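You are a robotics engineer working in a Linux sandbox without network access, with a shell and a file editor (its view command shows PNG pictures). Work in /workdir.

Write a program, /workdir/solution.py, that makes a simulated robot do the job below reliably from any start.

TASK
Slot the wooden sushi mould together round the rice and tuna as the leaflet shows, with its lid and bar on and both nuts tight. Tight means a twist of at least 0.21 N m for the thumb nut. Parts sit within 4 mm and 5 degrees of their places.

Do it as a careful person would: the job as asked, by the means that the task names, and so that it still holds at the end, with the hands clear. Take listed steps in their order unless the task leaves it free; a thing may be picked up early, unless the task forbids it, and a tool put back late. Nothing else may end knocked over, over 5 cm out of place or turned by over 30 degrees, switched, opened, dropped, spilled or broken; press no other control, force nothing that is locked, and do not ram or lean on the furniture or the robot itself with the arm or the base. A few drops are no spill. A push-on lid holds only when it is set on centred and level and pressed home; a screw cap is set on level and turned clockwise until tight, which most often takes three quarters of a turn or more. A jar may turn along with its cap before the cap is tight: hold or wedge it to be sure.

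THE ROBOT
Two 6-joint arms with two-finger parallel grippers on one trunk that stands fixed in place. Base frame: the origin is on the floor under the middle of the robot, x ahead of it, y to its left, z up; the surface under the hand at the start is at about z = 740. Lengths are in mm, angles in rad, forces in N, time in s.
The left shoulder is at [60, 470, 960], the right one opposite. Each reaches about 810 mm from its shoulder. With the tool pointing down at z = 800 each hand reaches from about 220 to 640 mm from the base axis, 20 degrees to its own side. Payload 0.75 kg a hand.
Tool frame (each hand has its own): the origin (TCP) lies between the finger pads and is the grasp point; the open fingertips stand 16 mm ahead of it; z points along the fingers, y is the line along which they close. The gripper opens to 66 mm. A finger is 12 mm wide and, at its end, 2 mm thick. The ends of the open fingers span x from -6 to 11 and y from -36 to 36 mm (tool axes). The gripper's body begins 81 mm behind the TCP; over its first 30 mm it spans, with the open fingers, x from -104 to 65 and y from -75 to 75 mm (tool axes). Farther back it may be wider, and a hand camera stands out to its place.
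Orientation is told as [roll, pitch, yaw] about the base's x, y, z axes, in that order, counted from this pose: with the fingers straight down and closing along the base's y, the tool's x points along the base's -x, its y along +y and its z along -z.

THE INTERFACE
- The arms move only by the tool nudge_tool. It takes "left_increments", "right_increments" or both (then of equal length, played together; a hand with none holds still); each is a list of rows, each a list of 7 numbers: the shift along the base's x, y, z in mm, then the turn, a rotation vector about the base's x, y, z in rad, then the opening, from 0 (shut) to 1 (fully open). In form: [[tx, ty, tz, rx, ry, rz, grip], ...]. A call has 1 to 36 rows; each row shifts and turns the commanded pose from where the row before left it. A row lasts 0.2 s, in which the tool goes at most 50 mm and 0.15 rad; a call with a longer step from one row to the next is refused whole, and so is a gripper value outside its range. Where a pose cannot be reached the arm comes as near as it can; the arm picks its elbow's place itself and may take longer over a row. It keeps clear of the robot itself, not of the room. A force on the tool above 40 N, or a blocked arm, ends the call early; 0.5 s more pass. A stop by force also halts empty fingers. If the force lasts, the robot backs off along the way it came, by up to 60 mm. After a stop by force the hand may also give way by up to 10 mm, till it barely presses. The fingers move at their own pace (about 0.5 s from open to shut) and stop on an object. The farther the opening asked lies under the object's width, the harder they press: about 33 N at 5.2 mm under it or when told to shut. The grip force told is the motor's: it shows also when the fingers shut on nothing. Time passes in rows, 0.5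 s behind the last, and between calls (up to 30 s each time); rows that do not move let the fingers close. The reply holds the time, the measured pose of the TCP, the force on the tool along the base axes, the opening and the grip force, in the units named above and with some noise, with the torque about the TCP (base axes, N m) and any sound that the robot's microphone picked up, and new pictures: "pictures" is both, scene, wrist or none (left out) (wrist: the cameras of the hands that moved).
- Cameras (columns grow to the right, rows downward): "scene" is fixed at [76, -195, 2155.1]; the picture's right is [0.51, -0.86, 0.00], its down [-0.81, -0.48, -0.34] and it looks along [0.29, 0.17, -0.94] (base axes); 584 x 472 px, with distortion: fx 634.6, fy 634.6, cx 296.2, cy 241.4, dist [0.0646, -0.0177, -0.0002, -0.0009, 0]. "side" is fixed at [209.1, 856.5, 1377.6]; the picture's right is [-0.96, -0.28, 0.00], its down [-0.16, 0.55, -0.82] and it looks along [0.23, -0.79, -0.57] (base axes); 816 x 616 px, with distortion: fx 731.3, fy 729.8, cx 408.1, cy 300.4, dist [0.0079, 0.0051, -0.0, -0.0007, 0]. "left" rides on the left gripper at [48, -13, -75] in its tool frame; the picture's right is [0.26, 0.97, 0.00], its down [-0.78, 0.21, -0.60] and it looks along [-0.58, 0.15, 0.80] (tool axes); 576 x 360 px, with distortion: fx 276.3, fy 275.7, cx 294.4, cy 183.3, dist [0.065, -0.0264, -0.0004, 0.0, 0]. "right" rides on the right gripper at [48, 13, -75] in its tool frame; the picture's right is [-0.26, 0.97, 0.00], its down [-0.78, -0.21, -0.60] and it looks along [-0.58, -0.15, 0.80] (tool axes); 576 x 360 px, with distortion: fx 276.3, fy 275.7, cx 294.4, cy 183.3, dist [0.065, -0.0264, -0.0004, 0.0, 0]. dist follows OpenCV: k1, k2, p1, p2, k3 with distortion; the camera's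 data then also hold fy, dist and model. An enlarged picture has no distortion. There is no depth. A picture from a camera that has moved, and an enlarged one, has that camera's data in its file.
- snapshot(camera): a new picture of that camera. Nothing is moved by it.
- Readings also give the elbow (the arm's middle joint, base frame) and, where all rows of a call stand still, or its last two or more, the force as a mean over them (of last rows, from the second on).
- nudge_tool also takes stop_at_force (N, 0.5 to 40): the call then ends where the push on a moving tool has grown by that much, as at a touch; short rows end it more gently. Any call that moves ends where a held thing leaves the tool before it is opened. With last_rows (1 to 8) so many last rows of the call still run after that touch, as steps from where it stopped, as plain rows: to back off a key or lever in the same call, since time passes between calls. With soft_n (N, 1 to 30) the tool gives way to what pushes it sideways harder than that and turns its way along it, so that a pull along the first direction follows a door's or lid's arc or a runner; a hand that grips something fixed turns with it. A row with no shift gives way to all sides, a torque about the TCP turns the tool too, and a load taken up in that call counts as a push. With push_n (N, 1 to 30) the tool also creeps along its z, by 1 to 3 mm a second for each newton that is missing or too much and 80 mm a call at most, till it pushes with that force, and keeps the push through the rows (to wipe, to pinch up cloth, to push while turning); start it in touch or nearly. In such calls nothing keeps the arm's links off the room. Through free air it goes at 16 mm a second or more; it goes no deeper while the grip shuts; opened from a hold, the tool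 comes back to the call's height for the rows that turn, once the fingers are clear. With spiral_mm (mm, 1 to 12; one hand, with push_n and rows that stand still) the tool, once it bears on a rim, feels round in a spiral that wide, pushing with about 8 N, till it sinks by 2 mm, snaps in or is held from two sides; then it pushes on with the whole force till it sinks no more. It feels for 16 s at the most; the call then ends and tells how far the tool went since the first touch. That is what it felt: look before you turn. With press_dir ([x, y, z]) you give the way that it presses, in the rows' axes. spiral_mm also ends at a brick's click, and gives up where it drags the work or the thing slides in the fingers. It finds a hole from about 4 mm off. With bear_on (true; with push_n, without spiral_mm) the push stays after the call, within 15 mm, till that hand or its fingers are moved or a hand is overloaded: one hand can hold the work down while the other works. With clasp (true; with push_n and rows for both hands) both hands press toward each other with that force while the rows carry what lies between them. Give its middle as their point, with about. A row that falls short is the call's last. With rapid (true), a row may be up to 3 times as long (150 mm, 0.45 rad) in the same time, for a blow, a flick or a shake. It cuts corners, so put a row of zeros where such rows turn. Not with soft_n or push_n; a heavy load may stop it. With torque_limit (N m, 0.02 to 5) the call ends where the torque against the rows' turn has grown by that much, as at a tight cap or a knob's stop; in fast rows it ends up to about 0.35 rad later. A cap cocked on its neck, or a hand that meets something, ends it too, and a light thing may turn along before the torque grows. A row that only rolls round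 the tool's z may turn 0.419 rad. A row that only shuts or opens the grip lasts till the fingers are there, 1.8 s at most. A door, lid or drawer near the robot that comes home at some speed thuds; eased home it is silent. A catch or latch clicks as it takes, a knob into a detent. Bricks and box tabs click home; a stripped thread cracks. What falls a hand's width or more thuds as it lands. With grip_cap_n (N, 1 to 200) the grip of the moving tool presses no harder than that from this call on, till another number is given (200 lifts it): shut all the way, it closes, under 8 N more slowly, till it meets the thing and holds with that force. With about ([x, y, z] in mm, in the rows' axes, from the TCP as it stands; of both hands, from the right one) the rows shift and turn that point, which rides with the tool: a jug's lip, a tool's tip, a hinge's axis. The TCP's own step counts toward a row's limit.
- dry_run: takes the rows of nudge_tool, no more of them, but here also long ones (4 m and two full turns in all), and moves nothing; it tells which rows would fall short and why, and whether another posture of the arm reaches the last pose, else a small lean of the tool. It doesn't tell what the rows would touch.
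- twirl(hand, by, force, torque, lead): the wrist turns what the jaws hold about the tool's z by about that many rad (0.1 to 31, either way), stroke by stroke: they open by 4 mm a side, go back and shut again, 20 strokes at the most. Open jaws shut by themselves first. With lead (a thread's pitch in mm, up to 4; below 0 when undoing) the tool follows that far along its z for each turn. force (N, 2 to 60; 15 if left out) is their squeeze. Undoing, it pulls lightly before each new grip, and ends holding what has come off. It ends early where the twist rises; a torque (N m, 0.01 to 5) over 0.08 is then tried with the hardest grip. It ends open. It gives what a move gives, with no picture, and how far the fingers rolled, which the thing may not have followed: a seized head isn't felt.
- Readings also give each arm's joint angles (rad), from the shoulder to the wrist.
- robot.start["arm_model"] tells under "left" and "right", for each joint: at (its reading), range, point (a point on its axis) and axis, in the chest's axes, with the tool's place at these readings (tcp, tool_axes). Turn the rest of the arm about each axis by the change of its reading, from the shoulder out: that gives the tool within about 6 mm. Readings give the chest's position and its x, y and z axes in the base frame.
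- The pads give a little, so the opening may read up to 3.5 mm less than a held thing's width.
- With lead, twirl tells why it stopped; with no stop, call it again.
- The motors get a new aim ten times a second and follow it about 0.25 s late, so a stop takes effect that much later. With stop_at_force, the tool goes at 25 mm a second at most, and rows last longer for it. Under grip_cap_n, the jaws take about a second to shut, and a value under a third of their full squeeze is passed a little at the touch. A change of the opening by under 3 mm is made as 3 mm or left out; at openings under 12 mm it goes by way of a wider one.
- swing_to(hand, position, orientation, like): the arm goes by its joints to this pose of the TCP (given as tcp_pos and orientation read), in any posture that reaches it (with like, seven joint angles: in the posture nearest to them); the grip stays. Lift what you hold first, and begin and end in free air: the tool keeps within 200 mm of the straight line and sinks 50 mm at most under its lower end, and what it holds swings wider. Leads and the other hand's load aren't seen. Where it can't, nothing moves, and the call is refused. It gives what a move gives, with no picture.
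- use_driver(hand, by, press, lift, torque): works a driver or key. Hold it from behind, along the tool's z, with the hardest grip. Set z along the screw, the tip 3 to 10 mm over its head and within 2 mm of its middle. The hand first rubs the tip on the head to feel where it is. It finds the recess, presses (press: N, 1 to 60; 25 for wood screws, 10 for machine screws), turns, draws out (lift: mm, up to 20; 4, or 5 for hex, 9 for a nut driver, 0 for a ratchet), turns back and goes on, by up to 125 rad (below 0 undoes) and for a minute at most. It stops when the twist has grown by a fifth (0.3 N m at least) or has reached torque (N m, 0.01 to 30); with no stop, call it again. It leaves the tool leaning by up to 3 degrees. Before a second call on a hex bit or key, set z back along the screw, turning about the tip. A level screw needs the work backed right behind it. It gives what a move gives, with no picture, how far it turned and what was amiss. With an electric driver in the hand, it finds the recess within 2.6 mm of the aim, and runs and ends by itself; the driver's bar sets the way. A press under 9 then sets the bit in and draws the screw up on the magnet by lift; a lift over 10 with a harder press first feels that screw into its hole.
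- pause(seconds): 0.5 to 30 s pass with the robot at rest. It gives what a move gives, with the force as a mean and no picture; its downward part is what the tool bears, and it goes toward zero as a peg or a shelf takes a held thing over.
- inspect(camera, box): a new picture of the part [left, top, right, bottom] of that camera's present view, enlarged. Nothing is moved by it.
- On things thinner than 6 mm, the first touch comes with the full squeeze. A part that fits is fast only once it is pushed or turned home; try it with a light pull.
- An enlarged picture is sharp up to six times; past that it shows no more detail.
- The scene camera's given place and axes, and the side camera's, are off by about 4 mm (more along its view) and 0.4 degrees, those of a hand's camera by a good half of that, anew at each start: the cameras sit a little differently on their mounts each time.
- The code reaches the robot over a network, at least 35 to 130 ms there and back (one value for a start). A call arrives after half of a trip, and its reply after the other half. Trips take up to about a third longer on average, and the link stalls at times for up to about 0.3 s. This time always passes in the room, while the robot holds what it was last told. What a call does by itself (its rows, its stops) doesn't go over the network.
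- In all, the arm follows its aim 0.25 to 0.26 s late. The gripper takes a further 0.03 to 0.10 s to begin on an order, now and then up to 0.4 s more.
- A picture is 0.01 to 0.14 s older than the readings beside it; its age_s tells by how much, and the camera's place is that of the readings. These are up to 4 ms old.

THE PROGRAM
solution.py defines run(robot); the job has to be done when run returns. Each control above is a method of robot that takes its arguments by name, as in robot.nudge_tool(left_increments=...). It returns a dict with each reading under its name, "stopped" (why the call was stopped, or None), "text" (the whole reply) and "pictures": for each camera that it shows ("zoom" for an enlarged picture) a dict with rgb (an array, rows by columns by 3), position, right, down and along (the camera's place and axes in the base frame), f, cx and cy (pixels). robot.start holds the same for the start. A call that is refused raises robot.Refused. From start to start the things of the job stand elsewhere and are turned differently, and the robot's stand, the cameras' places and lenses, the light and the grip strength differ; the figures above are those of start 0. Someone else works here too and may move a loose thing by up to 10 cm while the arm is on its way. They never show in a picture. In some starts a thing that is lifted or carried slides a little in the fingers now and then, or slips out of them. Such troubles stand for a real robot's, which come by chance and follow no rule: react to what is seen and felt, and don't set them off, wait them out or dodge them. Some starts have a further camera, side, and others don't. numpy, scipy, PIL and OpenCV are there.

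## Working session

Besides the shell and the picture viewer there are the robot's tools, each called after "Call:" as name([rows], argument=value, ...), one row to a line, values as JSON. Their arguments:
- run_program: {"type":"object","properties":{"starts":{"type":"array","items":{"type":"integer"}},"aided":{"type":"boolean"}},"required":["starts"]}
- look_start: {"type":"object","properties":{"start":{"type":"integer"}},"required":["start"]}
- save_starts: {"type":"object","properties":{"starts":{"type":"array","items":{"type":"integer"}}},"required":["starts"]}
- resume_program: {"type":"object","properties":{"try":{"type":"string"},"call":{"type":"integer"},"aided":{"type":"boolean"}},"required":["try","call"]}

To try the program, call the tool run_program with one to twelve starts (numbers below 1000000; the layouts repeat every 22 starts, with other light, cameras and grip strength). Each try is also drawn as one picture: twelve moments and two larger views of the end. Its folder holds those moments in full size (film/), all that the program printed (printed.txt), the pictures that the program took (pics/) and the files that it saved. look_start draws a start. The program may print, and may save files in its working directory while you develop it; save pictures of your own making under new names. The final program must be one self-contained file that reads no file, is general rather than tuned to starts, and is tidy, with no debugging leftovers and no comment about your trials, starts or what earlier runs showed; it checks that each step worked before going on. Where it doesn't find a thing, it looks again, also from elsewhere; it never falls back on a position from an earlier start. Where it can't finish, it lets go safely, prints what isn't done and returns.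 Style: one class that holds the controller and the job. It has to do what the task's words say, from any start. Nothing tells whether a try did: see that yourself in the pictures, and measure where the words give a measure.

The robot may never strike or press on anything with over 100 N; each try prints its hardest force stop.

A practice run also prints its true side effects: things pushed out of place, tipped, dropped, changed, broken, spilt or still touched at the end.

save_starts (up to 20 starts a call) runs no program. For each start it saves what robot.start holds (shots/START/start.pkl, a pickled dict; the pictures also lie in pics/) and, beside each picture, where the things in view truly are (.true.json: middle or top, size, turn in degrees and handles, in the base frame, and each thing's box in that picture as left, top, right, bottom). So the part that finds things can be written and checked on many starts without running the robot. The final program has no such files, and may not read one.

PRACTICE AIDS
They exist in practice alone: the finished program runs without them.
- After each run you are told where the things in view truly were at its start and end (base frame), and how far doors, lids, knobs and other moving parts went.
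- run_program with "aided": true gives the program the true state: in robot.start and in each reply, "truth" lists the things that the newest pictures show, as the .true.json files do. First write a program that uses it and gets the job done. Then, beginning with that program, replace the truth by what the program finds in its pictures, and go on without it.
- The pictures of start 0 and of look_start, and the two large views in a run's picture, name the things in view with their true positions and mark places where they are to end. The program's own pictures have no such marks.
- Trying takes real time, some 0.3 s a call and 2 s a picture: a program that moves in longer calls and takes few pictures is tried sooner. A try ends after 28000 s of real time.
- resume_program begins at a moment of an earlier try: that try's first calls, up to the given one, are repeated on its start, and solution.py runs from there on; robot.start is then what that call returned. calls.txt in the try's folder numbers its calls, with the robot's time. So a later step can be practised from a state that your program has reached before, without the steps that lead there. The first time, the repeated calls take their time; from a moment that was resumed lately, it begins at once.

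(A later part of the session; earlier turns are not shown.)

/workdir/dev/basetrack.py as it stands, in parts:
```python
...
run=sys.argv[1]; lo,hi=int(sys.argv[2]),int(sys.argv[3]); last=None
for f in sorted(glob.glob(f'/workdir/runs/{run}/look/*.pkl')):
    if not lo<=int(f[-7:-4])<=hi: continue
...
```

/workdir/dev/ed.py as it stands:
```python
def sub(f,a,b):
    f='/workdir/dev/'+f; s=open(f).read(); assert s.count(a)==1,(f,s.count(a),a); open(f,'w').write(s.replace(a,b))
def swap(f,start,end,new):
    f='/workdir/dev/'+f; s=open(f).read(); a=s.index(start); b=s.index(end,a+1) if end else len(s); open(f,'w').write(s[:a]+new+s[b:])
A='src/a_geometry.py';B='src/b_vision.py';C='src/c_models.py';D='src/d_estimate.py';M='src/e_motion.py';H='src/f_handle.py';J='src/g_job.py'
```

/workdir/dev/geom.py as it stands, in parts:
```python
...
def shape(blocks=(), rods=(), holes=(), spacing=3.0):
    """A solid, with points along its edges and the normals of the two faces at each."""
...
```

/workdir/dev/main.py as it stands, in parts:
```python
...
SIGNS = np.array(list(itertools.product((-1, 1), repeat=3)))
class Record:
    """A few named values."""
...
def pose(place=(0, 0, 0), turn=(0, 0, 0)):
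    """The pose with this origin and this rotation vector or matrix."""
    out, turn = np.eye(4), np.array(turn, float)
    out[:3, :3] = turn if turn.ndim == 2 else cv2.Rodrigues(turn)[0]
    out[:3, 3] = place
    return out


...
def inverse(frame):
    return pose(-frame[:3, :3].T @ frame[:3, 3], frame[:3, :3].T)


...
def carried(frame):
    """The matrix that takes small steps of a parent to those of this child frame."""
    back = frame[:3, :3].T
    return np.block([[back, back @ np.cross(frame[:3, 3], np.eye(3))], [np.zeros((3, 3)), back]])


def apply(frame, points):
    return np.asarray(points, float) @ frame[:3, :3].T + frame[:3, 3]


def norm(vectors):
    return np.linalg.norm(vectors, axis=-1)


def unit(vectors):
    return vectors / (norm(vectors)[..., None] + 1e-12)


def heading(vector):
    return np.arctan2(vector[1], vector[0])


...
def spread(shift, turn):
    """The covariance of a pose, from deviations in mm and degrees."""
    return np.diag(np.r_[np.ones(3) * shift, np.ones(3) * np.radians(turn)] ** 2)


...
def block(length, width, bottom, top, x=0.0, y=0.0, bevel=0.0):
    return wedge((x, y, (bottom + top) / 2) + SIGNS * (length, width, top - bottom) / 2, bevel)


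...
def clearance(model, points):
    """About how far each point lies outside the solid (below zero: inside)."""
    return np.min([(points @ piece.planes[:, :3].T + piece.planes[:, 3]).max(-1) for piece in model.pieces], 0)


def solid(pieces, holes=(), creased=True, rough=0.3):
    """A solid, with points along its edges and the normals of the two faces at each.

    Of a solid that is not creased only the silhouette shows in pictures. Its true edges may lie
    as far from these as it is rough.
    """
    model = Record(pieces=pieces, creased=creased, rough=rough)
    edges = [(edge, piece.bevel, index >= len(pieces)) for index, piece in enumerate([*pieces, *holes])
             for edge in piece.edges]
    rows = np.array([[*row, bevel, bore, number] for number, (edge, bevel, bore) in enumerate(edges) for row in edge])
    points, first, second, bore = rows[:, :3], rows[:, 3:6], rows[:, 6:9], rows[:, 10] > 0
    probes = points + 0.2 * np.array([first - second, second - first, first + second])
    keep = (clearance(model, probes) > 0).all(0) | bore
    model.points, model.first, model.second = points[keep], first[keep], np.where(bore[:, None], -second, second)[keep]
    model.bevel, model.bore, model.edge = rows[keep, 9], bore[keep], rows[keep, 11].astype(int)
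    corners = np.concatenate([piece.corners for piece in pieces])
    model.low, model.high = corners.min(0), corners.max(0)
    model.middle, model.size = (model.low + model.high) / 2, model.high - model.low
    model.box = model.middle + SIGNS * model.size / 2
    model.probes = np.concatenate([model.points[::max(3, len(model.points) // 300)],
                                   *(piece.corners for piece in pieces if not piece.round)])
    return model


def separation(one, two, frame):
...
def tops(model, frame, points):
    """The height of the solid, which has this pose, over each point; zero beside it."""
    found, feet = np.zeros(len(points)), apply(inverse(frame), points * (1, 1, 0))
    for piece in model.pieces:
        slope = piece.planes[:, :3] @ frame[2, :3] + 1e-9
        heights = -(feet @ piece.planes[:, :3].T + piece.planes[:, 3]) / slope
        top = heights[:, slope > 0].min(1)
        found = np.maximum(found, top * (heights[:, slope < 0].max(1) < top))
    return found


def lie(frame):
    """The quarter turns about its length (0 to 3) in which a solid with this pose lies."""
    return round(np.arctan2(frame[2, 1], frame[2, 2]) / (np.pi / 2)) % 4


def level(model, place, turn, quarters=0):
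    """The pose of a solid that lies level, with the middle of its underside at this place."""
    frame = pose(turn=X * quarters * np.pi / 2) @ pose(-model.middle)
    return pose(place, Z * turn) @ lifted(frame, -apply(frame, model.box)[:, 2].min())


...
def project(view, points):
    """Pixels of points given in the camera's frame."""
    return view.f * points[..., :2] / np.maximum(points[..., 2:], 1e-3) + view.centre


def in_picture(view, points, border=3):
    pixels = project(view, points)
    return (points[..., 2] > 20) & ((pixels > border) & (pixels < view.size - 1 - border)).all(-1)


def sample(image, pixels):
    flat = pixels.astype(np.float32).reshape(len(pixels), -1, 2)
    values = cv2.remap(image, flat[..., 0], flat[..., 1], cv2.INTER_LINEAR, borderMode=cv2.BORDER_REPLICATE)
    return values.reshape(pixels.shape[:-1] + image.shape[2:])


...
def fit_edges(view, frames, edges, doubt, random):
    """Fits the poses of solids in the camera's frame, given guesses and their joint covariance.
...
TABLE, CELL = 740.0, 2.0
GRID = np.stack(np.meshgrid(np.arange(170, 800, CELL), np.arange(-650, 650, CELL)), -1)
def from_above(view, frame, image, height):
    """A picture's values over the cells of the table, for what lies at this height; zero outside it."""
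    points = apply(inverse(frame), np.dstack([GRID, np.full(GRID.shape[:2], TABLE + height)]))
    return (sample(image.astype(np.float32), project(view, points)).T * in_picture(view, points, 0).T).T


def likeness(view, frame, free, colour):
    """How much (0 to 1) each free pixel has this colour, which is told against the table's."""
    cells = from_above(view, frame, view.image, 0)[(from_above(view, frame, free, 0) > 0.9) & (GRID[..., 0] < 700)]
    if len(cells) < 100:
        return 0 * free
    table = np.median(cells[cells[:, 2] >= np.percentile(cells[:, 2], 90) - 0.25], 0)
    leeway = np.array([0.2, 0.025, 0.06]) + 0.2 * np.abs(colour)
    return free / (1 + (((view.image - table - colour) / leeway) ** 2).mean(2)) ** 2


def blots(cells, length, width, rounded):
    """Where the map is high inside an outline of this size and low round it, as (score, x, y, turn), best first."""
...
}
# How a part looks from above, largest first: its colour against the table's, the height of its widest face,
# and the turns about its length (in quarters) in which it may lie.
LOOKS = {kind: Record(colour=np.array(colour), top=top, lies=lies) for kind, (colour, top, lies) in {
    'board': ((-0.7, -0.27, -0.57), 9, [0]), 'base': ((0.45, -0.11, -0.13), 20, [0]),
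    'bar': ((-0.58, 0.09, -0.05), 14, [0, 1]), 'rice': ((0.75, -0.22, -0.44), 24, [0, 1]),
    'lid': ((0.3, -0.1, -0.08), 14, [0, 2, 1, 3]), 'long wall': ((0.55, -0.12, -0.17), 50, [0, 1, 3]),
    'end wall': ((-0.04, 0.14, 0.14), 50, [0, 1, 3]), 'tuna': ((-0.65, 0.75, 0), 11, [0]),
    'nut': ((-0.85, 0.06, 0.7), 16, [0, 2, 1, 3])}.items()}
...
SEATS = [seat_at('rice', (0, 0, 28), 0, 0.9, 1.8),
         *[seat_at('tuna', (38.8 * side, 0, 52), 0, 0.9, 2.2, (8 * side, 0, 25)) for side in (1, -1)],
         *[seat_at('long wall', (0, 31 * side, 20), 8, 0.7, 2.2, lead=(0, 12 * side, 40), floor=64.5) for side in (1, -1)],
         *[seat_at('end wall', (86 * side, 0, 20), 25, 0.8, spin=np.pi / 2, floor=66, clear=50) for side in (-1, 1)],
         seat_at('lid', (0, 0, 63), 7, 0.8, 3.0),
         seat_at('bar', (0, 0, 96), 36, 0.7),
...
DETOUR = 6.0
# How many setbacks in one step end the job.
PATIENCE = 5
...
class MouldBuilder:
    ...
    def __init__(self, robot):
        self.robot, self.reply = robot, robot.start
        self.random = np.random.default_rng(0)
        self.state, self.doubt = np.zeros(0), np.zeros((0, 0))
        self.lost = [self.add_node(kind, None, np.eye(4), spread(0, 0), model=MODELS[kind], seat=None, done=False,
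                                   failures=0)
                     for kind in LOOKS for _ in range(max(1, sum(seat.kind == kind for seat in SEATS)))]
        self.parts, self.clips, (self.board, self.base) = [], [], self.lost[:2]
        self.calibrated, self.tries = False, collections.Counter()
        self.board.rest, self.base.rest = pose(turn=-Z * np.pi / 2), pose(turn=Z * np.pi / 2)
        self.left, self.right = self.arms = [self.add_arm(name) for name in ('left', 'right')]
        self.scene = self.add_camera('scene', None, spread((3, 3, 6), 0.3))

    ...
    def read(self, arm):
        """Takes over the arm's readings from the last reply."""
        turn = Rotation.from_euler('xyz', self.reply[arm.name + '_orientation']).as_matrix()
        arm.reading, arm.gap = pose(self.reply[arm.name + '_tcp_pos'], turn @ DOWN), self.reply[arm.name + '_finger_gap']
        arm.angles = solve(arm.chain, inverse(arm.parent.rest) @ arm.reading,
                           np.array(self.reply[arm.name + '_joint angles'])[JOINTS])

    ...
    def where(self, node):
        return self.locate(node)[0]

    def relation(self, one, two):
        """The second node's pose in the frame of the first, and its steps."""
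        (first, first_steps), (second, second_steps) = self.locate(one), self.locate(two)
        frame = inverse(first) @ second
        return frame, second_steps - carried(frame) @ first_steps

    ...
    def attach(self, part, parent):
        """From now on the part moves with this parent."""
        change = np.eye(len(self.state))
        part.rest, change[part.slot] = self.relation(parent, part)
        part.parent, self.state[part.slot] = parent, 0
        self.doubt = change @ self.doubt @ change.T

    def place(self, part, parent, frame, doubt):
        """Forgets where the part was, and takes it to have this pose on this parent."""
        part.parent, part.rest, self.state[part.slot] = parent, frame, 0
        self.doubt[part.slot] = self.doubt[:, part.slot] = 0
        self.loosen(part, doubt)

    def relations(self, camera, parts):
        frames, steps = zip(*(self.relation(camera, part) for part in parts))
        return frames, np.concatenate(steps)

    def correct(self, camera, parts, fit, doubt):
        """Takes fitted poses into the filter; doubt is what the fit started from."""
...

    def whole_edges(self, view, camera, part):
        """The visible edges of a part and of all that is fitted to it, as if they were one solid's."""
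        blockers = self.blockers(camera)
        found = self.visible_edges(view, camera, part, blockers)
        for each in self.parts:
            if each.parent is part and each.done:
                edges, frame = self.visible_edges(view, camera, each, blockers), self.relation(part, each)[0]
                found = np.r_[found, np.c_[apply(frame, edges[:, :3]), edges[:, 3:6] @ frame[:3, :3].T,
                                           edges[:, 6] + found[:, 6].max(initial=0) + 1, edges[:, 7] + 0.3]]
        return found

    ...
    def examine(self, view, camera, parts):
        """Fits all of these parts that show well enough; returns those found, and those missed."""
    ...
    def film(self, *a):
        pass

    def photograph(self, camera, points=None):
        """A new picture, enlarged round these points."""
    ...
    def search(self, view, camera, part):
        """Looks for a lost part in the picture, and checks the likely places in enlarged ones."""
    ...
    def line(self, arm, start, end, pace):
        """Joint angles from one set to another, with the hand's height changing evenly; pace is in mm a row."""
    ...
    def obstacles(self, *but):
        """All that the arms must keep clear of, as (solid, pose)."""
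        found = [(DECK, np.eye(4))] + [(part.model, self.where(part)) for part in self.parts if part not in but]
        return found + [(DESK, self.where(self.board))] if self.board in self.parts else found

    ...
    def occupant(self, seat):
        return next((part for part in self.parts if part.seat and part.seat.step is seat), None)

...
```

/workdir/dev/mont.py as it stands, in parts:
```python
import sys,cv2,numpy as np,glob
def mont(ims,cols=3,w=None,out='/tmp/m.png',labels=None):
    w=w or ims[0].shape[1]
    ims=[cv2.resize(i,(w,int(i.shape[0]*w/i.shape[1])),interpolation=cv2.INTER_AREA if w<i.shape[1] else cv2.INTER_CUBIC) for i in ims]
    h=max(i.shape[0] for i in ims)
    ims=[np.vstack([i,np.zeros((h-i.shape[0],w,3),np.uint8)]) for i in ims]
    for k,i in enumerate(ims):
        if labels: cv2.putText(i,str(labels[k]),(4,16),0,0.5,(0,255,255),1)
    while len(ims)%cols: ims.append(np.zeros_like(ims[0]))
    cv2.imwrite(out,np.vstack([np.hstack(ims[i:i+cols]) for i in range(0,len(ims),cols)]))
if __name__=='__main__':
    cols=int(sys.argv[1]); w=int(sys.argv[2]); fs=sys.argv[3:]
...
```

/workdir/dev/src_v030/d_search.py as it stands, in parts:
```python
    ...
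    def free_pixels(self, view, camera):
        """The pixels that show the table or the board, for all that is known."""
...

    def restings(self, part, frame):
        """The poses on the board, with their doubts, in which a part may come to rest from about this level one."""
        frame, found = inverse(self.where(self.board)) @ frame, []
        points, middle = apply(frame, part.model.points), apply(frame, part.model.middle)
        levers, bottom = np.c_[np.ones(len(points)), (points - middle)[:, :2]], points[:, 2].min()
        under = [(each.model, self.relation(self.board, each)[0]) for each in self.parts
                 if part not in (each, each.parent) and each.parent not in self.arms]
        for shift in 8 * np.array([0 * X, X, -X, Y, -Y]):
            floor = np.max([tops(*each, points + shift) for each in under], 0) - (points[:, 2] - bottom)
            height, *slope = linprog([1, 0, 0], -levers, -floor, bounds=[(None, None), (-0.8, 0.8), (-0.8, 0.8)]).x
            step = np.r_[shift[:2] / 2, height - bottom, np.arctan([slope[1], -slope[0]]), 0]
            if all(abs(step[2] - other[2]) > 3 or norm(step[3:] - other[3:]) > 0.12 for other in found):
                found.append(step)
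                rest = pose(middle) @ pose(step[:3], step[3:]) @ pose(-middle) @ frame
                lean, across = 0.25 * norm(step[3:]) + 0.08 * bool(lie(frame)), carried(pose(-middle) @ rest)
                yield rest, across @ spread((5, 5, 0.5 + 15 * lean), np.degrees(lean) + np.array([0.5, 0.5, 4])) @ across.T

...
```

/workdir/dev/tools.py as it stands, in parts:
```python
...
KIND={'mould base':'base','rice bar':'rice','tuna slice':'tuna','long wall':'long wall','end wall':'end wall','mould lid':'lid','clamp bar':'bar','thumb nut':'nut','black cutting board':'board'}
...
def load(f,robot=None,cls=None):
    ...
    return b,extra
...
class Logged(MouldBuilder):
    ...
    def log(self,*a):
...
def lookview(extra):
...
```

```bash
cd /workdir; cp solution.py dev/clean_v030.py; ls runs/031_start32 runs/031_start32/pics | head -20
```

```text
runs/031_start32:
calls.txt
film
film.png
pics
printed.txt
solution.py

runs/031_start32/pics:
000_left.json
000_left.png
000_right.json
000_right.png
000_scene.json
000_scene.png
000_side.json
000_side.png
007_zoom.json
007_zoom.png
008_zoom.json
```

```bash
cd /workdir; grep -n "SETBACK\|DROP\|STOP\|PLAN\|SOUND" runs/030_start9/log.txt | sed -E 's/stopped in row.*measured one//' | cut -c1-170; cat runs/030_start9/printed.txt | tail -5; for r in runs/030_*; do echo $r $(grep -c DROP $r/log.txt) $(grep DROP $r/log.txt | tail -1); done
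```

```text
102:[103] STOP  [] [16.6, 0.0] []
132:[188] STOP  [] [16.6, 0.0] []
165:[272] STOP  [] [15.1, 0.0] []
215:[396] PLAN rice left cost 0.1 direct [ 1.4  0.  25.5] pitch -0.15 roll 0 lie 0
225:[424] DROP rice [364.8 380.1 891.8]
226:[425] SOUND thud
227:[429] SETBACK the rice has slipped from the fingers
262:[464] PLAN rice left cost 0.5 direct [-3.8  0.  24.7] pitch 0.0 roll 0 lie 0
273:[488] STOP  [] [22.8, 66.0] [('rice', array([372.4, 364.4, 891.4]))]
274:[488] SOUND thud
275:[488] SETBACK the rice has slipped from the fingers
310:[519] PLAN rice left cost 0.2 direct [-1.4  0.  25.5] pitch -0.15 roll 0 lie 0
346:[565] PLAN tuna left cost 0.0 direct [-3.8  0.  18.2] pitch 0.0 roll 0 lie 0
384:[611] PLAN tuna left cost 0.4 direct [ 8.3  0.  17.1] pitch 0.3 roll 0 lie 0
422:[663] PLAN tuna right cost 0.0 direct [ 3.8  0.  18.2] pitch 0.0 roll 0 lie 0
437:[698] DROP tuna [275.  -67.4 801.6]
438:[703] SETBACK the tuna has slipped from the fingers
457:[719] PLAN long wall right cost 0.0 direct [ 3.8  0.  55.7] pitch 0.0 roll 0 lie 0
505:[796] PLAN long wall right cost 0.0 direct [ 3.8  0.  55.7] pitch 0.0 roll 0 lie 0
549:[860] PLAN end wall right cost 0.4 direct [-1.   0.  51.9] pitch -0.3 roll 0 lie 0
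609:[948] PLAN end wall right cost 1.9 direct [-12.    0.   47.3] pitch 0.6 roll 0 lie 0
623:[991] DROP end wall [466.2 -67.9 849.2]
624:[996] SETBACK the end wall has slipped from the fingers
673:[1027] PLAN end wall right cost 10.6 direct [15.1  0.  56.6] pitch 0.15 roll -0.45 lie 0
693:[1057] SETBACK the end wall is not where it was
740:[1089] PLAN end wall right cost 16.5 DETOUR [-25.3  14.9  25. ] pitch 0.3 roll -0.1 lie 1
806:[1221] PLAN lid left cost 0.1 direct [ 1.4  0.  35.5] pitch -0.15 roll 0 lie 0
816:[1252] DROP lid [401.   62.8 876.5]
817:[1253] SOUND thud
818:[1257] SETBACK the lid has slipped from the fingers
857:[1285] PLAN lid left cost 0.6 direct [-1.4  0.  35.5] pitch -0.15 roll 0 lie 0
900:[1333] PLAN bar left cost 4.5 direct [ 7.9 -0.  19. ] pitch -0.75 roll 0 lie 0
912:[1360] DROP bar [469.7  -1.3 911.4]
913:[1361] SOUND thud
914:[1365] SETBACK the bar has slipped from the fingers
939:[1390] PLAN bar left cost 1.6 direct [ 5.7 -0.  19.6] pitch -0.6 roll 0 lie 0
1002:[1506] PLAN nut right cost 0.0 direct [ 0.   0.  19.7] pitch 0.0 roll 0 lie 0
1068:[1780] STOP  [] [66.0, 28.6] []
1096:[1820] PLAN nut right cost 11.3 DETOUR [-6.4 -2.7 17.9] pitch -1.05 roll 0 lie 0
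1114:[1833] SETBACK the nut is not where it was
1154:[1864] PLAN nut right cost 11.7 DETOUR [-6.4 -2.7 17.9] pitch -1.05 roll 0 lie 0
1190:[1913] PLAN nut left cost 0.0 direct [ 0.   0.  19.7] pitch 0.0 roll 0 lie 0
1201:[1946] DROP nut [273.3  12.7 909.7]
1202:[1952] SETBACK the nut has slipped from the fingers
1224:[1975] PLAN nut left cost 0.0 direct [ 0.   0.  19.7] pitch 0.0 roll 0 lie 0
1293:[2250] STOP  [] [28.6, 66.0] []
Setback: the lid has slipped from the fingers.
Setback: the bar has slipped from the fingers.
Setback: the nut is not where it was.
Setback: the nut has slipped from the fingers.
The mould is together and both nuts are tight.
runs/030_start16 6 [1328] DROP nut [ 595.6 -302. 863.7]
runs/030_start17 3 [553] DROP long wall [316.9 -28. 787.5]
runs/030_start18 3 [487] DROP long wall [230.4 -1.6 859.4]
runs/030_start19 1 [289] DROP tuna [580.8 141.1 827.9]
runs/030_start22 1 [339] DROP long wall [295.3 -78. 906.2]
runs/030_start23 3 [613] DROP long wall [ 427.3 -196.9 904.4]
runs/030_start26 3 [1076] DROP bar [ 499.8 -219.4 827. ]
runs/030_start27 1 [223] DROP tuna [281.2 31.7 917.7]
runs/030_start29 5 [1114] DROP nut [ 529. -243.6 906.8]
runs/030_start30 6 [1607] DROP nut [277.8 103.6 903.3]
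runs/030_start6 0
runs/030_start9 6 [1946] DROP nut [273.3 12.7 909.7]
```

```bash
cd /workdir; cat > /tmp/fails.py <<'E'
import sys; sys.path.insert(0,'/workdir/dev')
from tools import *
import re,glob
ims=[];L=[]
for s in (17,18,22,23,26,29,30,19,27):
    run=f'030_start{s}'; log=open(f'/workdir/runs/{run}/log.txt').read().split('\n')
    i=max(k for k,l in enumerate(log) if 'DROP' in l); name=re.search(r'DROP ([a-z ]+) \[',log[i])[1]
    pics=[(int(m[1]),m[2]) for l in log[i:] if (m:=re.search(r'pic (\d+) (\w+)',l))]
    best=None
    for n,c in pics:
        if c=='scene': continue
        b,e=load(f'/workdir/runs/{run}/look/{n:03d}.pkl'); T=[t for t in b.reply.get('truth') or [] if KIND.get(t['name'])==name]
        cam={'left':b.left.camera,'right':b.right.camera}[c]; v=lookview(e)
        p0=np.array(re.search(r'\[([-\d. ]+)\]$',log[i])[1].split(),float)
        if not T: continue
        t=min(T,key=lambda t:norm(p0[:2]-t['centre'][:2])); p=apply(inverse(b.where(cam)),t['centre'])
        if in_picture(v,p,40) and (best is None or v.f/p[2]>best[0]): best=(v.f/p[2],n,v,project(v,p),t)
    if best:
        k,n,v,u,t=best; h=int(130*k); im=cv2.getRectSubPix(v.rgb[:,:,::-1].copy(),(int(h*2.6),2*h),tuple(map(float,u))); ims.append(im); L.append(f"{s} p{n} {name} {t['centre']} t{t['tilt']}")
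    else: print(s,'none')
mont(ims,3,520,labels=L)
E
python /tmp/fails.py
```

```text
(no output)
```

View /tmp/m.png

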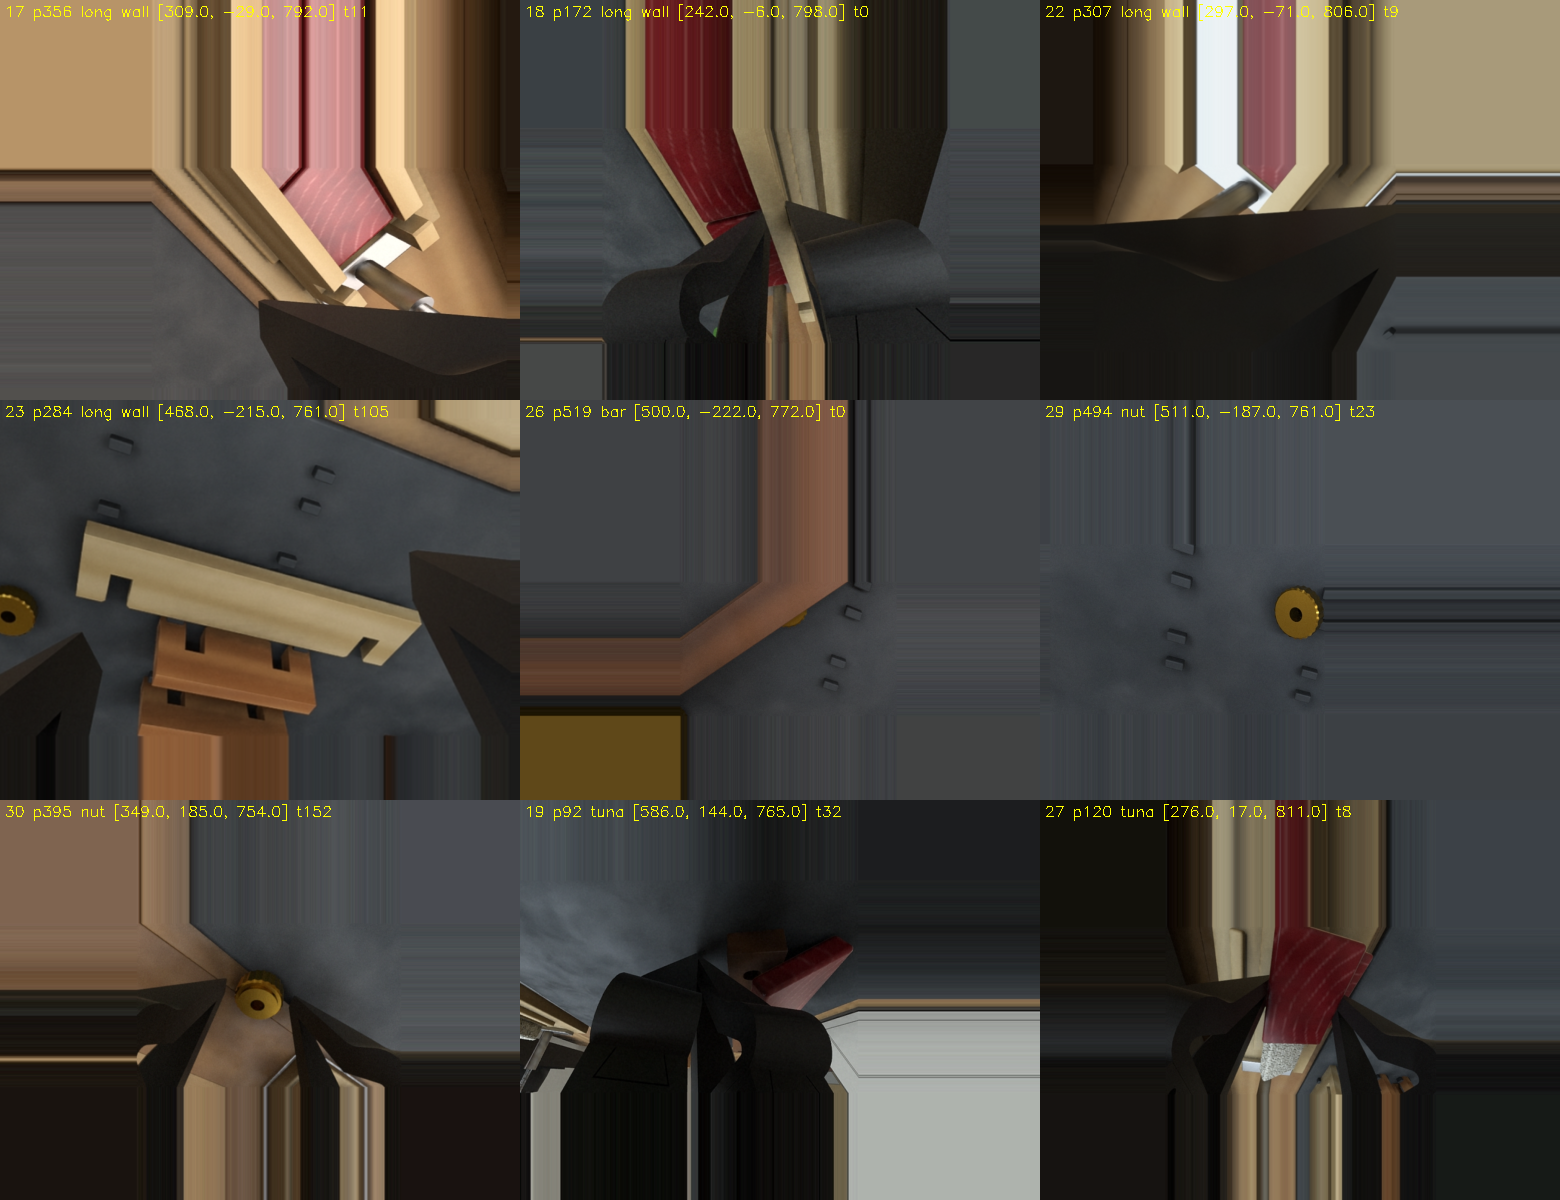

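```bash
cd /workdir; cat > /tmp/clips.py <<'E'
import sys; sys.path.insert(0,'/workdir/dev')
from tools import *
import glob
ims=[]
run=sys.argv[1]
files=sorted(glob.glob(f'/workdir/runs/{run}/look/*.pkl'))
cand=[]
for f in files[-260:]:
    b,e=load(f)
    if e[0]=='scene' or not b.clips: continue
    cam={'left':b.left.camera,'right':b.right.camera}[e[0]]; F=b.where(cam); v=Record(**e[1])
    for k,(m,T) in enumerate(b.clips):
        P=apply(inverse(F)@T,[[-m.size[0]*.4,0,0],[m.size[0]*.4,0,0]])
        if in_picture(v,P,20).all(): cand.append((v.f/P[:,2].mean(),f,k))
cand.sort(reverse=True); print([(round(c[0],1),c[1][-7:],c[2]) for c in cand[:20]])
seen=set()
for s,f,k in cand:
    if k in seen: continue
    seen.add(k); b,e=load(f); cam={'left':b.left.camera,'right':b.right.camera}[e[0]]; F=b.where(cam); v=lookview(e); m,T=b.clips[k]
    xs,ys=np.meshgrid(np.arange(-120,120,.2),np.arange(-30,30,.2))
    for z in (0,6):
        P=apply(inverse(F)@T,np.dstack([xs,ys,np.full(xs.shape,z)]))
        im=sample(v.rgb[:,:,::-1].astype(np.float32),project(v,P)); im=(im*2.5).clip(0,255).astype(np.uint8)
        for x in range(-120,121,10): cv2.line(im,((x+120)*5,140),((x+120)*5,160 if x%50 else 175),(0,255,255),1)
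        for y in range(-30,31,10): cv2.line(im,(590,(y+30)*5),(610,(y+30)*5),(0,255,255),1)
        cv2.putText(im,f'{k} z{z} cam{apply(inverse(T),F[:3,3]).round()}',(10,20),0,.6,(255,255,255),1)
        ims.append(im)
mont(ims,2,1000)
E
python /tmp/clips.py 030_start29
```

```text
[(np.float64(3.1), '496.pkl', 3), (np.float64(3.1), '614.pkl', 3), (np.float64(3.1), '555.pkl', 3), (np.float64(3.1), '437.pkl', 3), (np.float64(3.0), '612.pkl', 2), (np.float64(2.9), '493.pkl', 2), (np.float64(2.9), '434.pkl', 2), (np.float64(2.8), '494.pkl', 3), (np.float64(2.8), '435.pkl', 3), (np.float64(2.8), '552.pkl', 2), (np.float64(2.8), '553.pkl', 3), (np.float64(2.7), '482.pkl', 2), (np.float64(2.7), '611.pkl', 2), (np.float64(2.7), '423.pkl', 2), (np.float64(2.7), '541.pkl', 2), (np.float64(2.7), '600.pkl', 2), (np.float64(2.7), '612.pkl', 3), (np.float64(2.6), '409.pkl', 2), (np.float64(2.6), '527.pkl', 2), (np.float64(2.6), '468.pkl', 2)]
```

View /tmp/m.png

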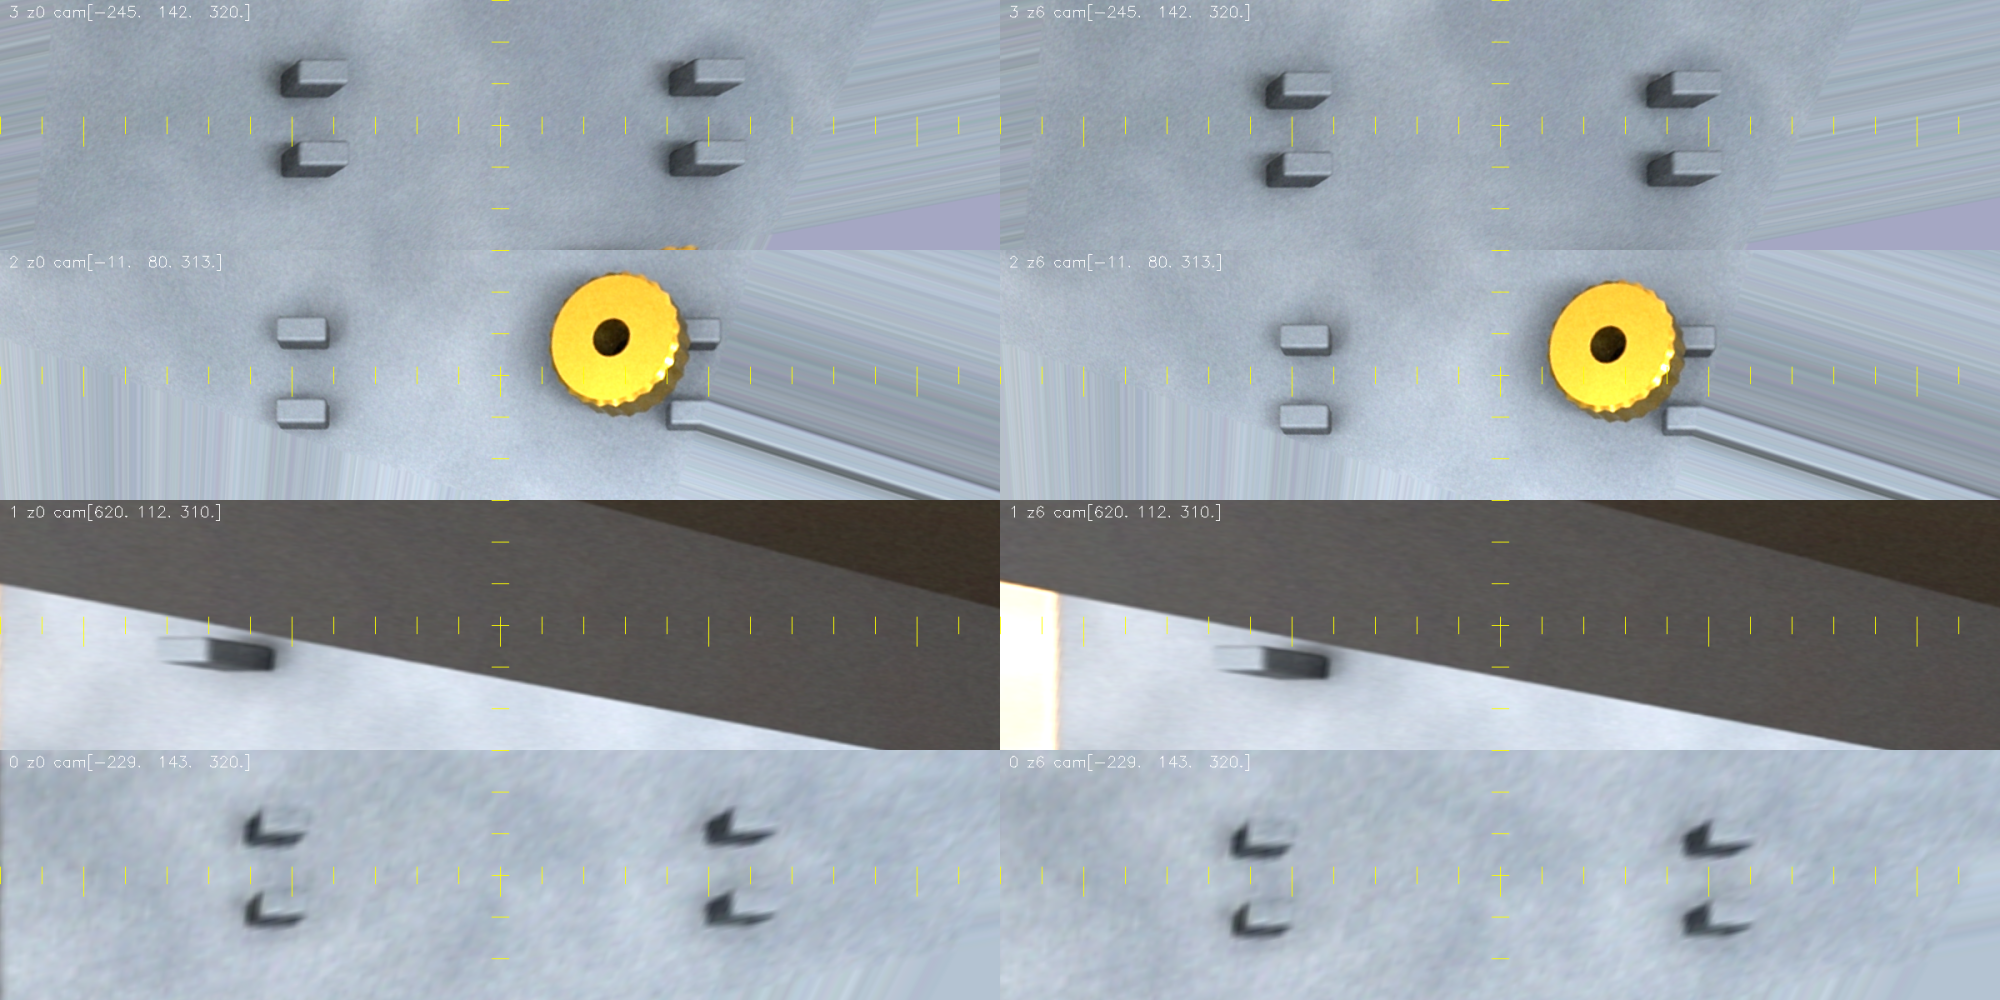

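```bash
cd /workdir
cat > /tmp/e1.py <<'E'
import sys; sys.path.insert(0,'/workdir/dev')
from ed import *
S='src/d_search.py'
sub(A,"""                                   *(piece.corners for piece in pieces if not piece.round)])
""","""                                   *(piece.corners for piece in pieces if not piece.round)])
    grid = np.array(list(itertools.product(*map(np.linspace, model.low, model.high, (model.size / 5).clip(3, 10).astype(int)))))
    model.stuff = grid[clearance(model, grid) < 0.1]
""")
sub(A,"""    found, feet = np.zeros(len(points)), apply(inverse(frame), points * (1, 1, 0))""",
"""    found, feet = np.zeros(len(points)), apply(inverse(frame), points[:, :2] @ (X, Y))""")
sub(B,'''def likeness(view, frame, free, colour):
    """How much (0 to 1) each free pixel has this colour, which is told against the table's."""''','''def over(cells, points):
    """The values of a map of the table under these points."""
    return sample(cells, (points[..., :2] - GRID[0, 0]) / CELL)


def widened(relief, reach):
    """A map of heights with all on it grown by so many mm."""
    return cv2.dilate(relief, cv2.getStructuringElement(cv2.MORPH_ELLIPSE, (2 * round(reach / CELL) + 1,) * 2))


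def settle(model, places, turns, relief, random):
    """The poses in which a solid comes to rest on a map of heights, from these turns with its middle over these places."""
    def heights(matrices):
        points = (np.r_[model.probes[::2], model.stuff] - model.middle) @ matrices.transpose(0, 2, 1)
        return (over(relief, points + places[:, None]) - points[..., 2]).max(1)

    lowest = heights(turns)
    for size in np.geomspace(0.15, 0.005, 50):
        tries = Rotation.from_rotvec(size * random.standard_normal(places.shape) * (1, 1, 0)).as_matrix() @ turns
        reached = heights(tries)
        turns, lowest = np.where((reached < lowest)[:, None, None], tries, turns), np.minimum(reached, lowest)
    return np.array([pose((*place[:2], height), turn) for place, height, turn in zip(places, lowest, turns)]) @ pose(-model.middle)


def likeness(view, frame, free, colour):
    """How much (0 to 1) each pixel has this colour, which is told against that of the table in the free pixels."""''')
sub(B,"return free / (1 + (((view.image","return 1 / (1 + (((view.image")
sub(C,"""# How a part looks from above,""","""CLIPS = {kind: solid([block(12, 6, 0, 6, x=span * x, y=9.5 * y) for x, y, _ in SIGNS[::2]])
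         for kind, span in (('long wall', 55), ('end wall', 47))}
# How a part looks from above,""")
sub(C,"""# How many setbacks in one step""","""# The shares of a part's edges that pictures have to bear out for it to count as found, and for the search to end.
FAIR, SURE = 0.5, 0.64
# How many setbacks in one step""")
sub(D,"""failures=0)
""","""doubtful=False, failures=0)
""")
swap(D,"    def whole_edges(","        found = self.visible_edges",'''    def whole_edges(self, view, camera, part, blockers=None):
        """The visible edges of a part and of all that is fitted to it, as if they were one solid's."""
        blockers = blockers or self.blockers(camera)
''')
swap(S,"    def restings(","",'''    def relief(self, *but):
        """The height of all that is known over each cell of the table, but for these parts."""
        heights = np.zeros(GRID.shape[:2], np.float32)
        for model, frame in self.obstacles(*but):
            corners = apply(frame, model.box)[:, :2]
            near = ((GRID >= corners.min(0)) & (GRID <= corners.max(0))).all(-1)
            heights[near] = np.maximum(heights[near], tops(model, frame, GRID[near]))
        return heights

    def overview(self, camera):
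        """Corrects the known parts by a new picture of the table, and returns it."""
        points = np.array([[x, y, TABLE] for x in (190, 740) for y in (-600, 600)]) if camera is self.scene else None
        view = self.photograph(camera, points)
        self.examine(view, camera, [part for part in self.parts if part.parent not in self.lost])
        view.frame, view.free = self.where(camera), self.free_pixels(view, camera)
        return view

    def clues(self, view, part):
        """Where the colours of an overview may show the part."""
        look, found = LOOKS[part.name], []
        pixels = view.free * likeness(view, view.frame, view.free, look.colour)
        for quarters in look.lies:
            length, width, height = part.model.size[[0, 2, 1] if quarters % 2 else [0, 1, 2]]
            cells = from_above(view, view.frame, pixels, (height if quarters else look.top) + 5 * (part is not self.board))
            found += [Record(score=score * (0.8 if quarters and part.name != 'nut' else 1), place=np.array([x, y, TABLE]),
                             turn=turn, quarters=quarters, scatter=7)
                      for score, x, y, turn in blots(cells, length, width, part.name == 'nut' and quarters % 2 == 0)]
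        found.sort(key=lambda clue: -clue.score)
        self.log('  clues', part.name, [(round(float(c.score), 2), c.place[:2].round().tolist(), c.quarters) for c in found[:4]])
        return [clue for clue in found[:6] if clue.score > max(0.14, 0.5 * found[0].score)]

    def restings(self, part, clues, views):
        """Unlike poses in which the part may rest near the clues: their own, then others as the colours favour them."""
        model, look, count = part.model, LOOKS[part.name], 1200 // len(clues)
        starts = [[*clue.place, clue.quarters * np.pi / 2, 0, clue.turn] for clue in clues]
        for clue, start in zip(clues, list(starts)):
            more = start + self.random.standard_normal((count, 6)) * (*[clue.scatter] * 3, 0.35, 0.1, 2 * clue.scatter / model.size[0])
            starts += list(more + np.outer(self.random.choice(look.lies, count) - clue.quarters, np.r_[0 * X, X * np.pi / 2]))
        starts, relief = np.array(starts), -widened(-self.relief(part, *(each for each in self.parts if each.parent is part)), CELL)
        frames = settle(model, starts[:, :3], Rotation.from_euler('xyz', starts[:, 3:]).as_matrix(), relief, self.random)
        turns, middles, scores = frames[:, :3, :3], frames[:, :3] @ (*model.middle, 1), np.zeros(len(frames))
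        points = 0.85 * (model.stuff - model.middle) @ turns.transpose(0, 2, 1) + middles[:, None]
        for view in views:
            colours = sample(likeness(view, view.frame, view.free, look.colour), project(view, apply(inverse(view.frame), points)))
            scores += (colours.mean(1) - 0.2).clip(0) * (np.abs(unit(view.frame[:3, 3] - middles[0]) @ turns) @ (1 / model.size))
        scores[:len(clues)] = np.inf
        marks = np.stack([middles * (1, 1, 3), turns[..., 0] * (1, 1, 3) * (model.size[0] - model.size[1]) / 2, 70 * turns[..., 2]], 1)
        left = np.array([lie(frame) in look.lies for frame in frames])
        for index in np.argsort(-scores, kind='stable'):
            if left[index]:
                left &= norm(marks - marks[index]).max(1) > 15
                yield frames[index]

    def lying(self, part, frame, lean=0.0):
        """A guess that the part lies about so, as (parent, pose there, doubt); the more it leans, the less sure."""
        lean = max(lean, min(0.25 * np.arccos(np.abs(frame[2, :3]).max().clip(max=1)) + 0.08 * bool(lie(frame)), 0.12))
        middle, half = apply(frame, part.model.middle), part.model.size[0] / 2
        across = carried(inverse(pose(middle, Z * heading(frame[:, 0]))) @ frame)
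        turns = 0.01 + np.array([lean, lean * min(40 / half, 1), np.clip(6 / half, 0.05, 0.12)])
        doubt = across @ spread((7, 5, 0.5 + 20 * lean), np.degrees(turns)) @ across.T
        return self.board, inverse(self.where(self.board)) @ frame, doubt

    def weigh(self, part, sights):
        """Corrects the part by each of these pictures in turn; returns the share of its edges that they bear out."""
        borne, shown = 0, 10
        for camera, view, blockers in sights:
            edges = [self.whole_edges(view, camera, part, blockers)]
            if len(edges[0]) >= 15:
                frames, steps = self.relations(camera, [part])
                doubt = steps @ self.doubt @ steps.T + spread(0.1, 0.05)
                fit = fit_edges(view, frames, edges, doubt, self.random)
                borne, shown = borne + fit.support[0] * len(edges[0]), shown + len(edges[0])
                if borne < 0.36 * shown:
                    break
                if fit.support[0] > 0.4:
                    self.correct(camera, [part], fit, doubt)
        return borne / shown

    def trial(self, part, guess, sights):
        """What these pictures make of a guess at the part's pose. What is known stays as it is."""
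        kept = self.state.copy(), self.doubt.copy(), part.parent, part.rest
        self.place(part, *guess)
        merit = self.weigh(part, sights)
        frame, steps = self.relation(part.parent, part)
        found = Record(merit=merit, guess=(part.parent, frame, steps @ self.doubt @ steps.T), frame=self.where(part), sights=sights)
        self.state, self.doubt, part.parent, part.rest = kept
        return found

    def sights(self, cameras, points):
        return [(camera, self.photograph(camera, points), self.blockers(camera)) for camera in cameras]

    def search_near(self, part, clues, view, closely):
        """The best find near these clues from an overview; looking closely, both hands' cameras help."""
        cameras, views = [self.scene], [view]
        if closely:
            for arm in sorted(self.arms, key=lambda each: norm(each.shoulder - clues[0].place)):
                self.look_from(arm, clues[0].place + 40 * Z)
            cameras, views = cameras + [arm.camera for arm in self.arms], views + [self.overview(arm.camera) for arm in self.arms]
        if part is self.board:
            frames = [level(part.model, clue.place, clue.turn) for clue in clues]
            guesses = [(None, frame, spread((20, 20, 2), (0.2, 0.2, 3))) for frame in frames]
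        else:
            frames = list(itertools.islice(self.restings(part, clues, views), 200 if closely else 10))
            guesses = [self.lying(part, frame, 0.08 * closely) for frame in frames]
        if clues[-1].scatter > 7:
            seats = [self.where(self.base) @ seat.goal for seat in SEATS if seat.kind == part.name and not self.occupant(seat)]
            guesses[:0] = [self.lying(part, frame, 0.1) for frame in (self.where(part), *seats)
                           if norm(frame[:2, 3] - clues[-1].place[:2]) < 60]
        points = np.concatenate([apply(frame, part.model.box + 20 * SIGNS) for frame in frames[:40]])
        sights, finds = self.sights(cameras, points), []
        for guess in guesses:
            finds.append(self.trial(part, guess, sights))
            best = max(finds, key=lambda find: find.merit)
            if best.merit > SURE and (len(finds) > 15 if closely else not lie(best.frame)):
                break
        self.log('  searched', len(finds), finds.index(best), np.sort([find.merit for find in finds])[::-1][:6].round(2).tolist())
        if part is not self.board:
            # Long edges fit nearly as well if the part is shifted along them, and so does its other side.
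            middle = pose(part.model.middle)
            others = [pose(X * part.model.size[0] * share) for share in (-0.2, -0.1, 0.1, 0.2)] + [middle @ pose(turn=X * np.pi) @ inverse(middle)]
            finds += [self.trial(part, self.lying(part, best.frame @ other, 0.04 * closely), sights)
                      for other in others if lie(best.frame @ other) in LOOKS[part.name].lies]
        return max(finds, key=lambda find: find.merit)

    def search(self, part, clues, view, closely):
        """Follows up the clues to a lost part, the best first, and takes the best find if it will do."""
        finds = []
        while clues and not any(find.merit > SURE for find in finds):
            best = max(clues, key=lambda clue: clue.score)
            near = [clue for clue in clues if norm(clue.place - best.place) < 30 + clue.scatter + best.scatter]
            clues = [clue for clue in clues if clue not in near]
            finds.append(self.search_near(part, near, view, closely))
            finds[-1].worth = finds[-1].merit + best.score / 3
            self.log('  find', finds[-1].merit, best.score, apply(finds[-1].frame, part.model.middle), finds[-1].frame[:3, 2].round(2).tolist())
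        found = max((find for find in finds if find.merit > FAIR), key=lambda find: find.worth, default=None)
        if found:
            self.place(part, *found.guess)
            self.weigh(part, found.sights[:1])
            self.lost.remove(part)
            self.parts, part.doubtful = sorted([*self.parts, part], key=rank), not closely and lie(found.frame) > 0
            self.log('FOUND', part.name, 'closely' * closely, apply(self.where(part), part.model.middle), 'merit', found.merit, 'up', self.where(part)[:3, 2].round(2).tolist(), self.versus(part))
            self.film(part)

    def versus(self, *a):
        pass

    def lose(self, part):
        self.log('LOST', part.name)
        self.attach(part, self.board)
        self.parts.remove(part)
        part.seat, part.done = None, False
        self.lost = sorted([*self.lost, part], key=rank)
''')
E
python /tmp/e1.py; grep -n "restings\|search_all\|self.clips\|look_closely" dev/src/*.py
```

```text
dev/src/d_estimate.py:19:        self.parts, self.clips, (self.board, self.base) = [], [], self.lost[:2]
dev/src/d_search.py:47:    def restings(self, part, clues, views):
dev/src/d_search.py:118:            frames = list(itertools.islice(self.restings(part, clues, views), 200 if closely else 10))
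dev/src/f_handle.py:90:        return next(self.restings(part, level(part.model, apply(frame, part.model.middle), heading(frame[:, 0]), lie(frame))))
dev/src/f_handle.py:146:            self.search_all(arm.camera)
dev/src/f_handle.py:409:        others += [(DECK, np.eye(4)), *self.clips]
dev/src/g_job.py:110:                self.search_all(self.scene, np.array([[x, y, TABLE] for x in (190, 740) for y in (-600, 600)]))
dev/src/g_job.py:121:        self.clips = [(part.model, self.where(part)) for part in self.parts if 'wall' in part.name]
dev/src/g_job.py:131:                self.search_all(arm.camera)
dev/src/g_job.py:135:    def look_closely(self, part):
dev/src/g_job.py:142:        self.search_all(arm.camera)
dev/src/g_job.py:180:            self.look_closely(part)
```

```bash
cd /workdir; wc -l dev/src/*.py; grep -n "def " dev/src/d_search.py
```

```text
   231 dev/src/a_geometry.py
   164 dev/src/b_vision.py
   204 dev/src/c_models.py
   255 dev/src/d_estimate.py
   167 dev/src/d_search.py
   204 dev/src/e_motion.py
   538 dev/src/f_handle.py
   254 dev/src/g_job.py
  2017 total
4:    def free_pixels(self, view, camera):
16:    def relief(self, *but):
25:    def overview(self, camera):
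33:    def clues(self, view, part):
47:    def restings(self, part, clues, views):
69:    def lying(self, part, frame, lean=0.0):
78:    def weigh(self, part, sights):
94:    def trial(self, part, guess, sights):
104:    def sights(self, cameras, points):
107:    def search_near(self, part, clues, view, closely):
140:    def search(self, part, clues, view, closely):
159:    def versus(self, *a):
162:    def lose(self, part):
```

```bash
cd /workdir; python3 - <<'E'
import re,glob,collections
C=collections.Counter()
for f in glob.glob('runs/029_*/log.txt')+glob.glob('runs/030_*/log.txt'):
    kind=None
    for l in open(f):
        if m:=re.search(r'PLAN ([a-z ]+) (left|right)',l): kind=m[1]
        if m:=re.search(r' hold \[(.*?)\]',l): C[kind,m[1].replace('np.','').replace('_','')]+=1
for k in sorted(C): print(k,C[k])
E
```

```text
('bar', 'False, True') 1
('bar', 'True') 18
('bar', 'True, True') 51
('end wall', 'False, True') 1
('end wall', 'True') 37
('end wall', 'True, True') 132
('lid', 'True') 17
('lid', 'True, True') 62
('long wall', 'False, True') 1
('long wall', 'True') 45
('long wall', 'True, True') 152
('nut', 'True') 48
('nut', 'True, False') 6
('nut', 'True, True') 130
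('rice', 'False, False') 2
('rice', 'False, True') 1
('rice', 'True') 35
('rice', 'True, False') 7
('rice', 'True, True') 108
('tuna', 'True') 61
('tuna', 'True, False') 9
('tuna', 'True, True') 186
```

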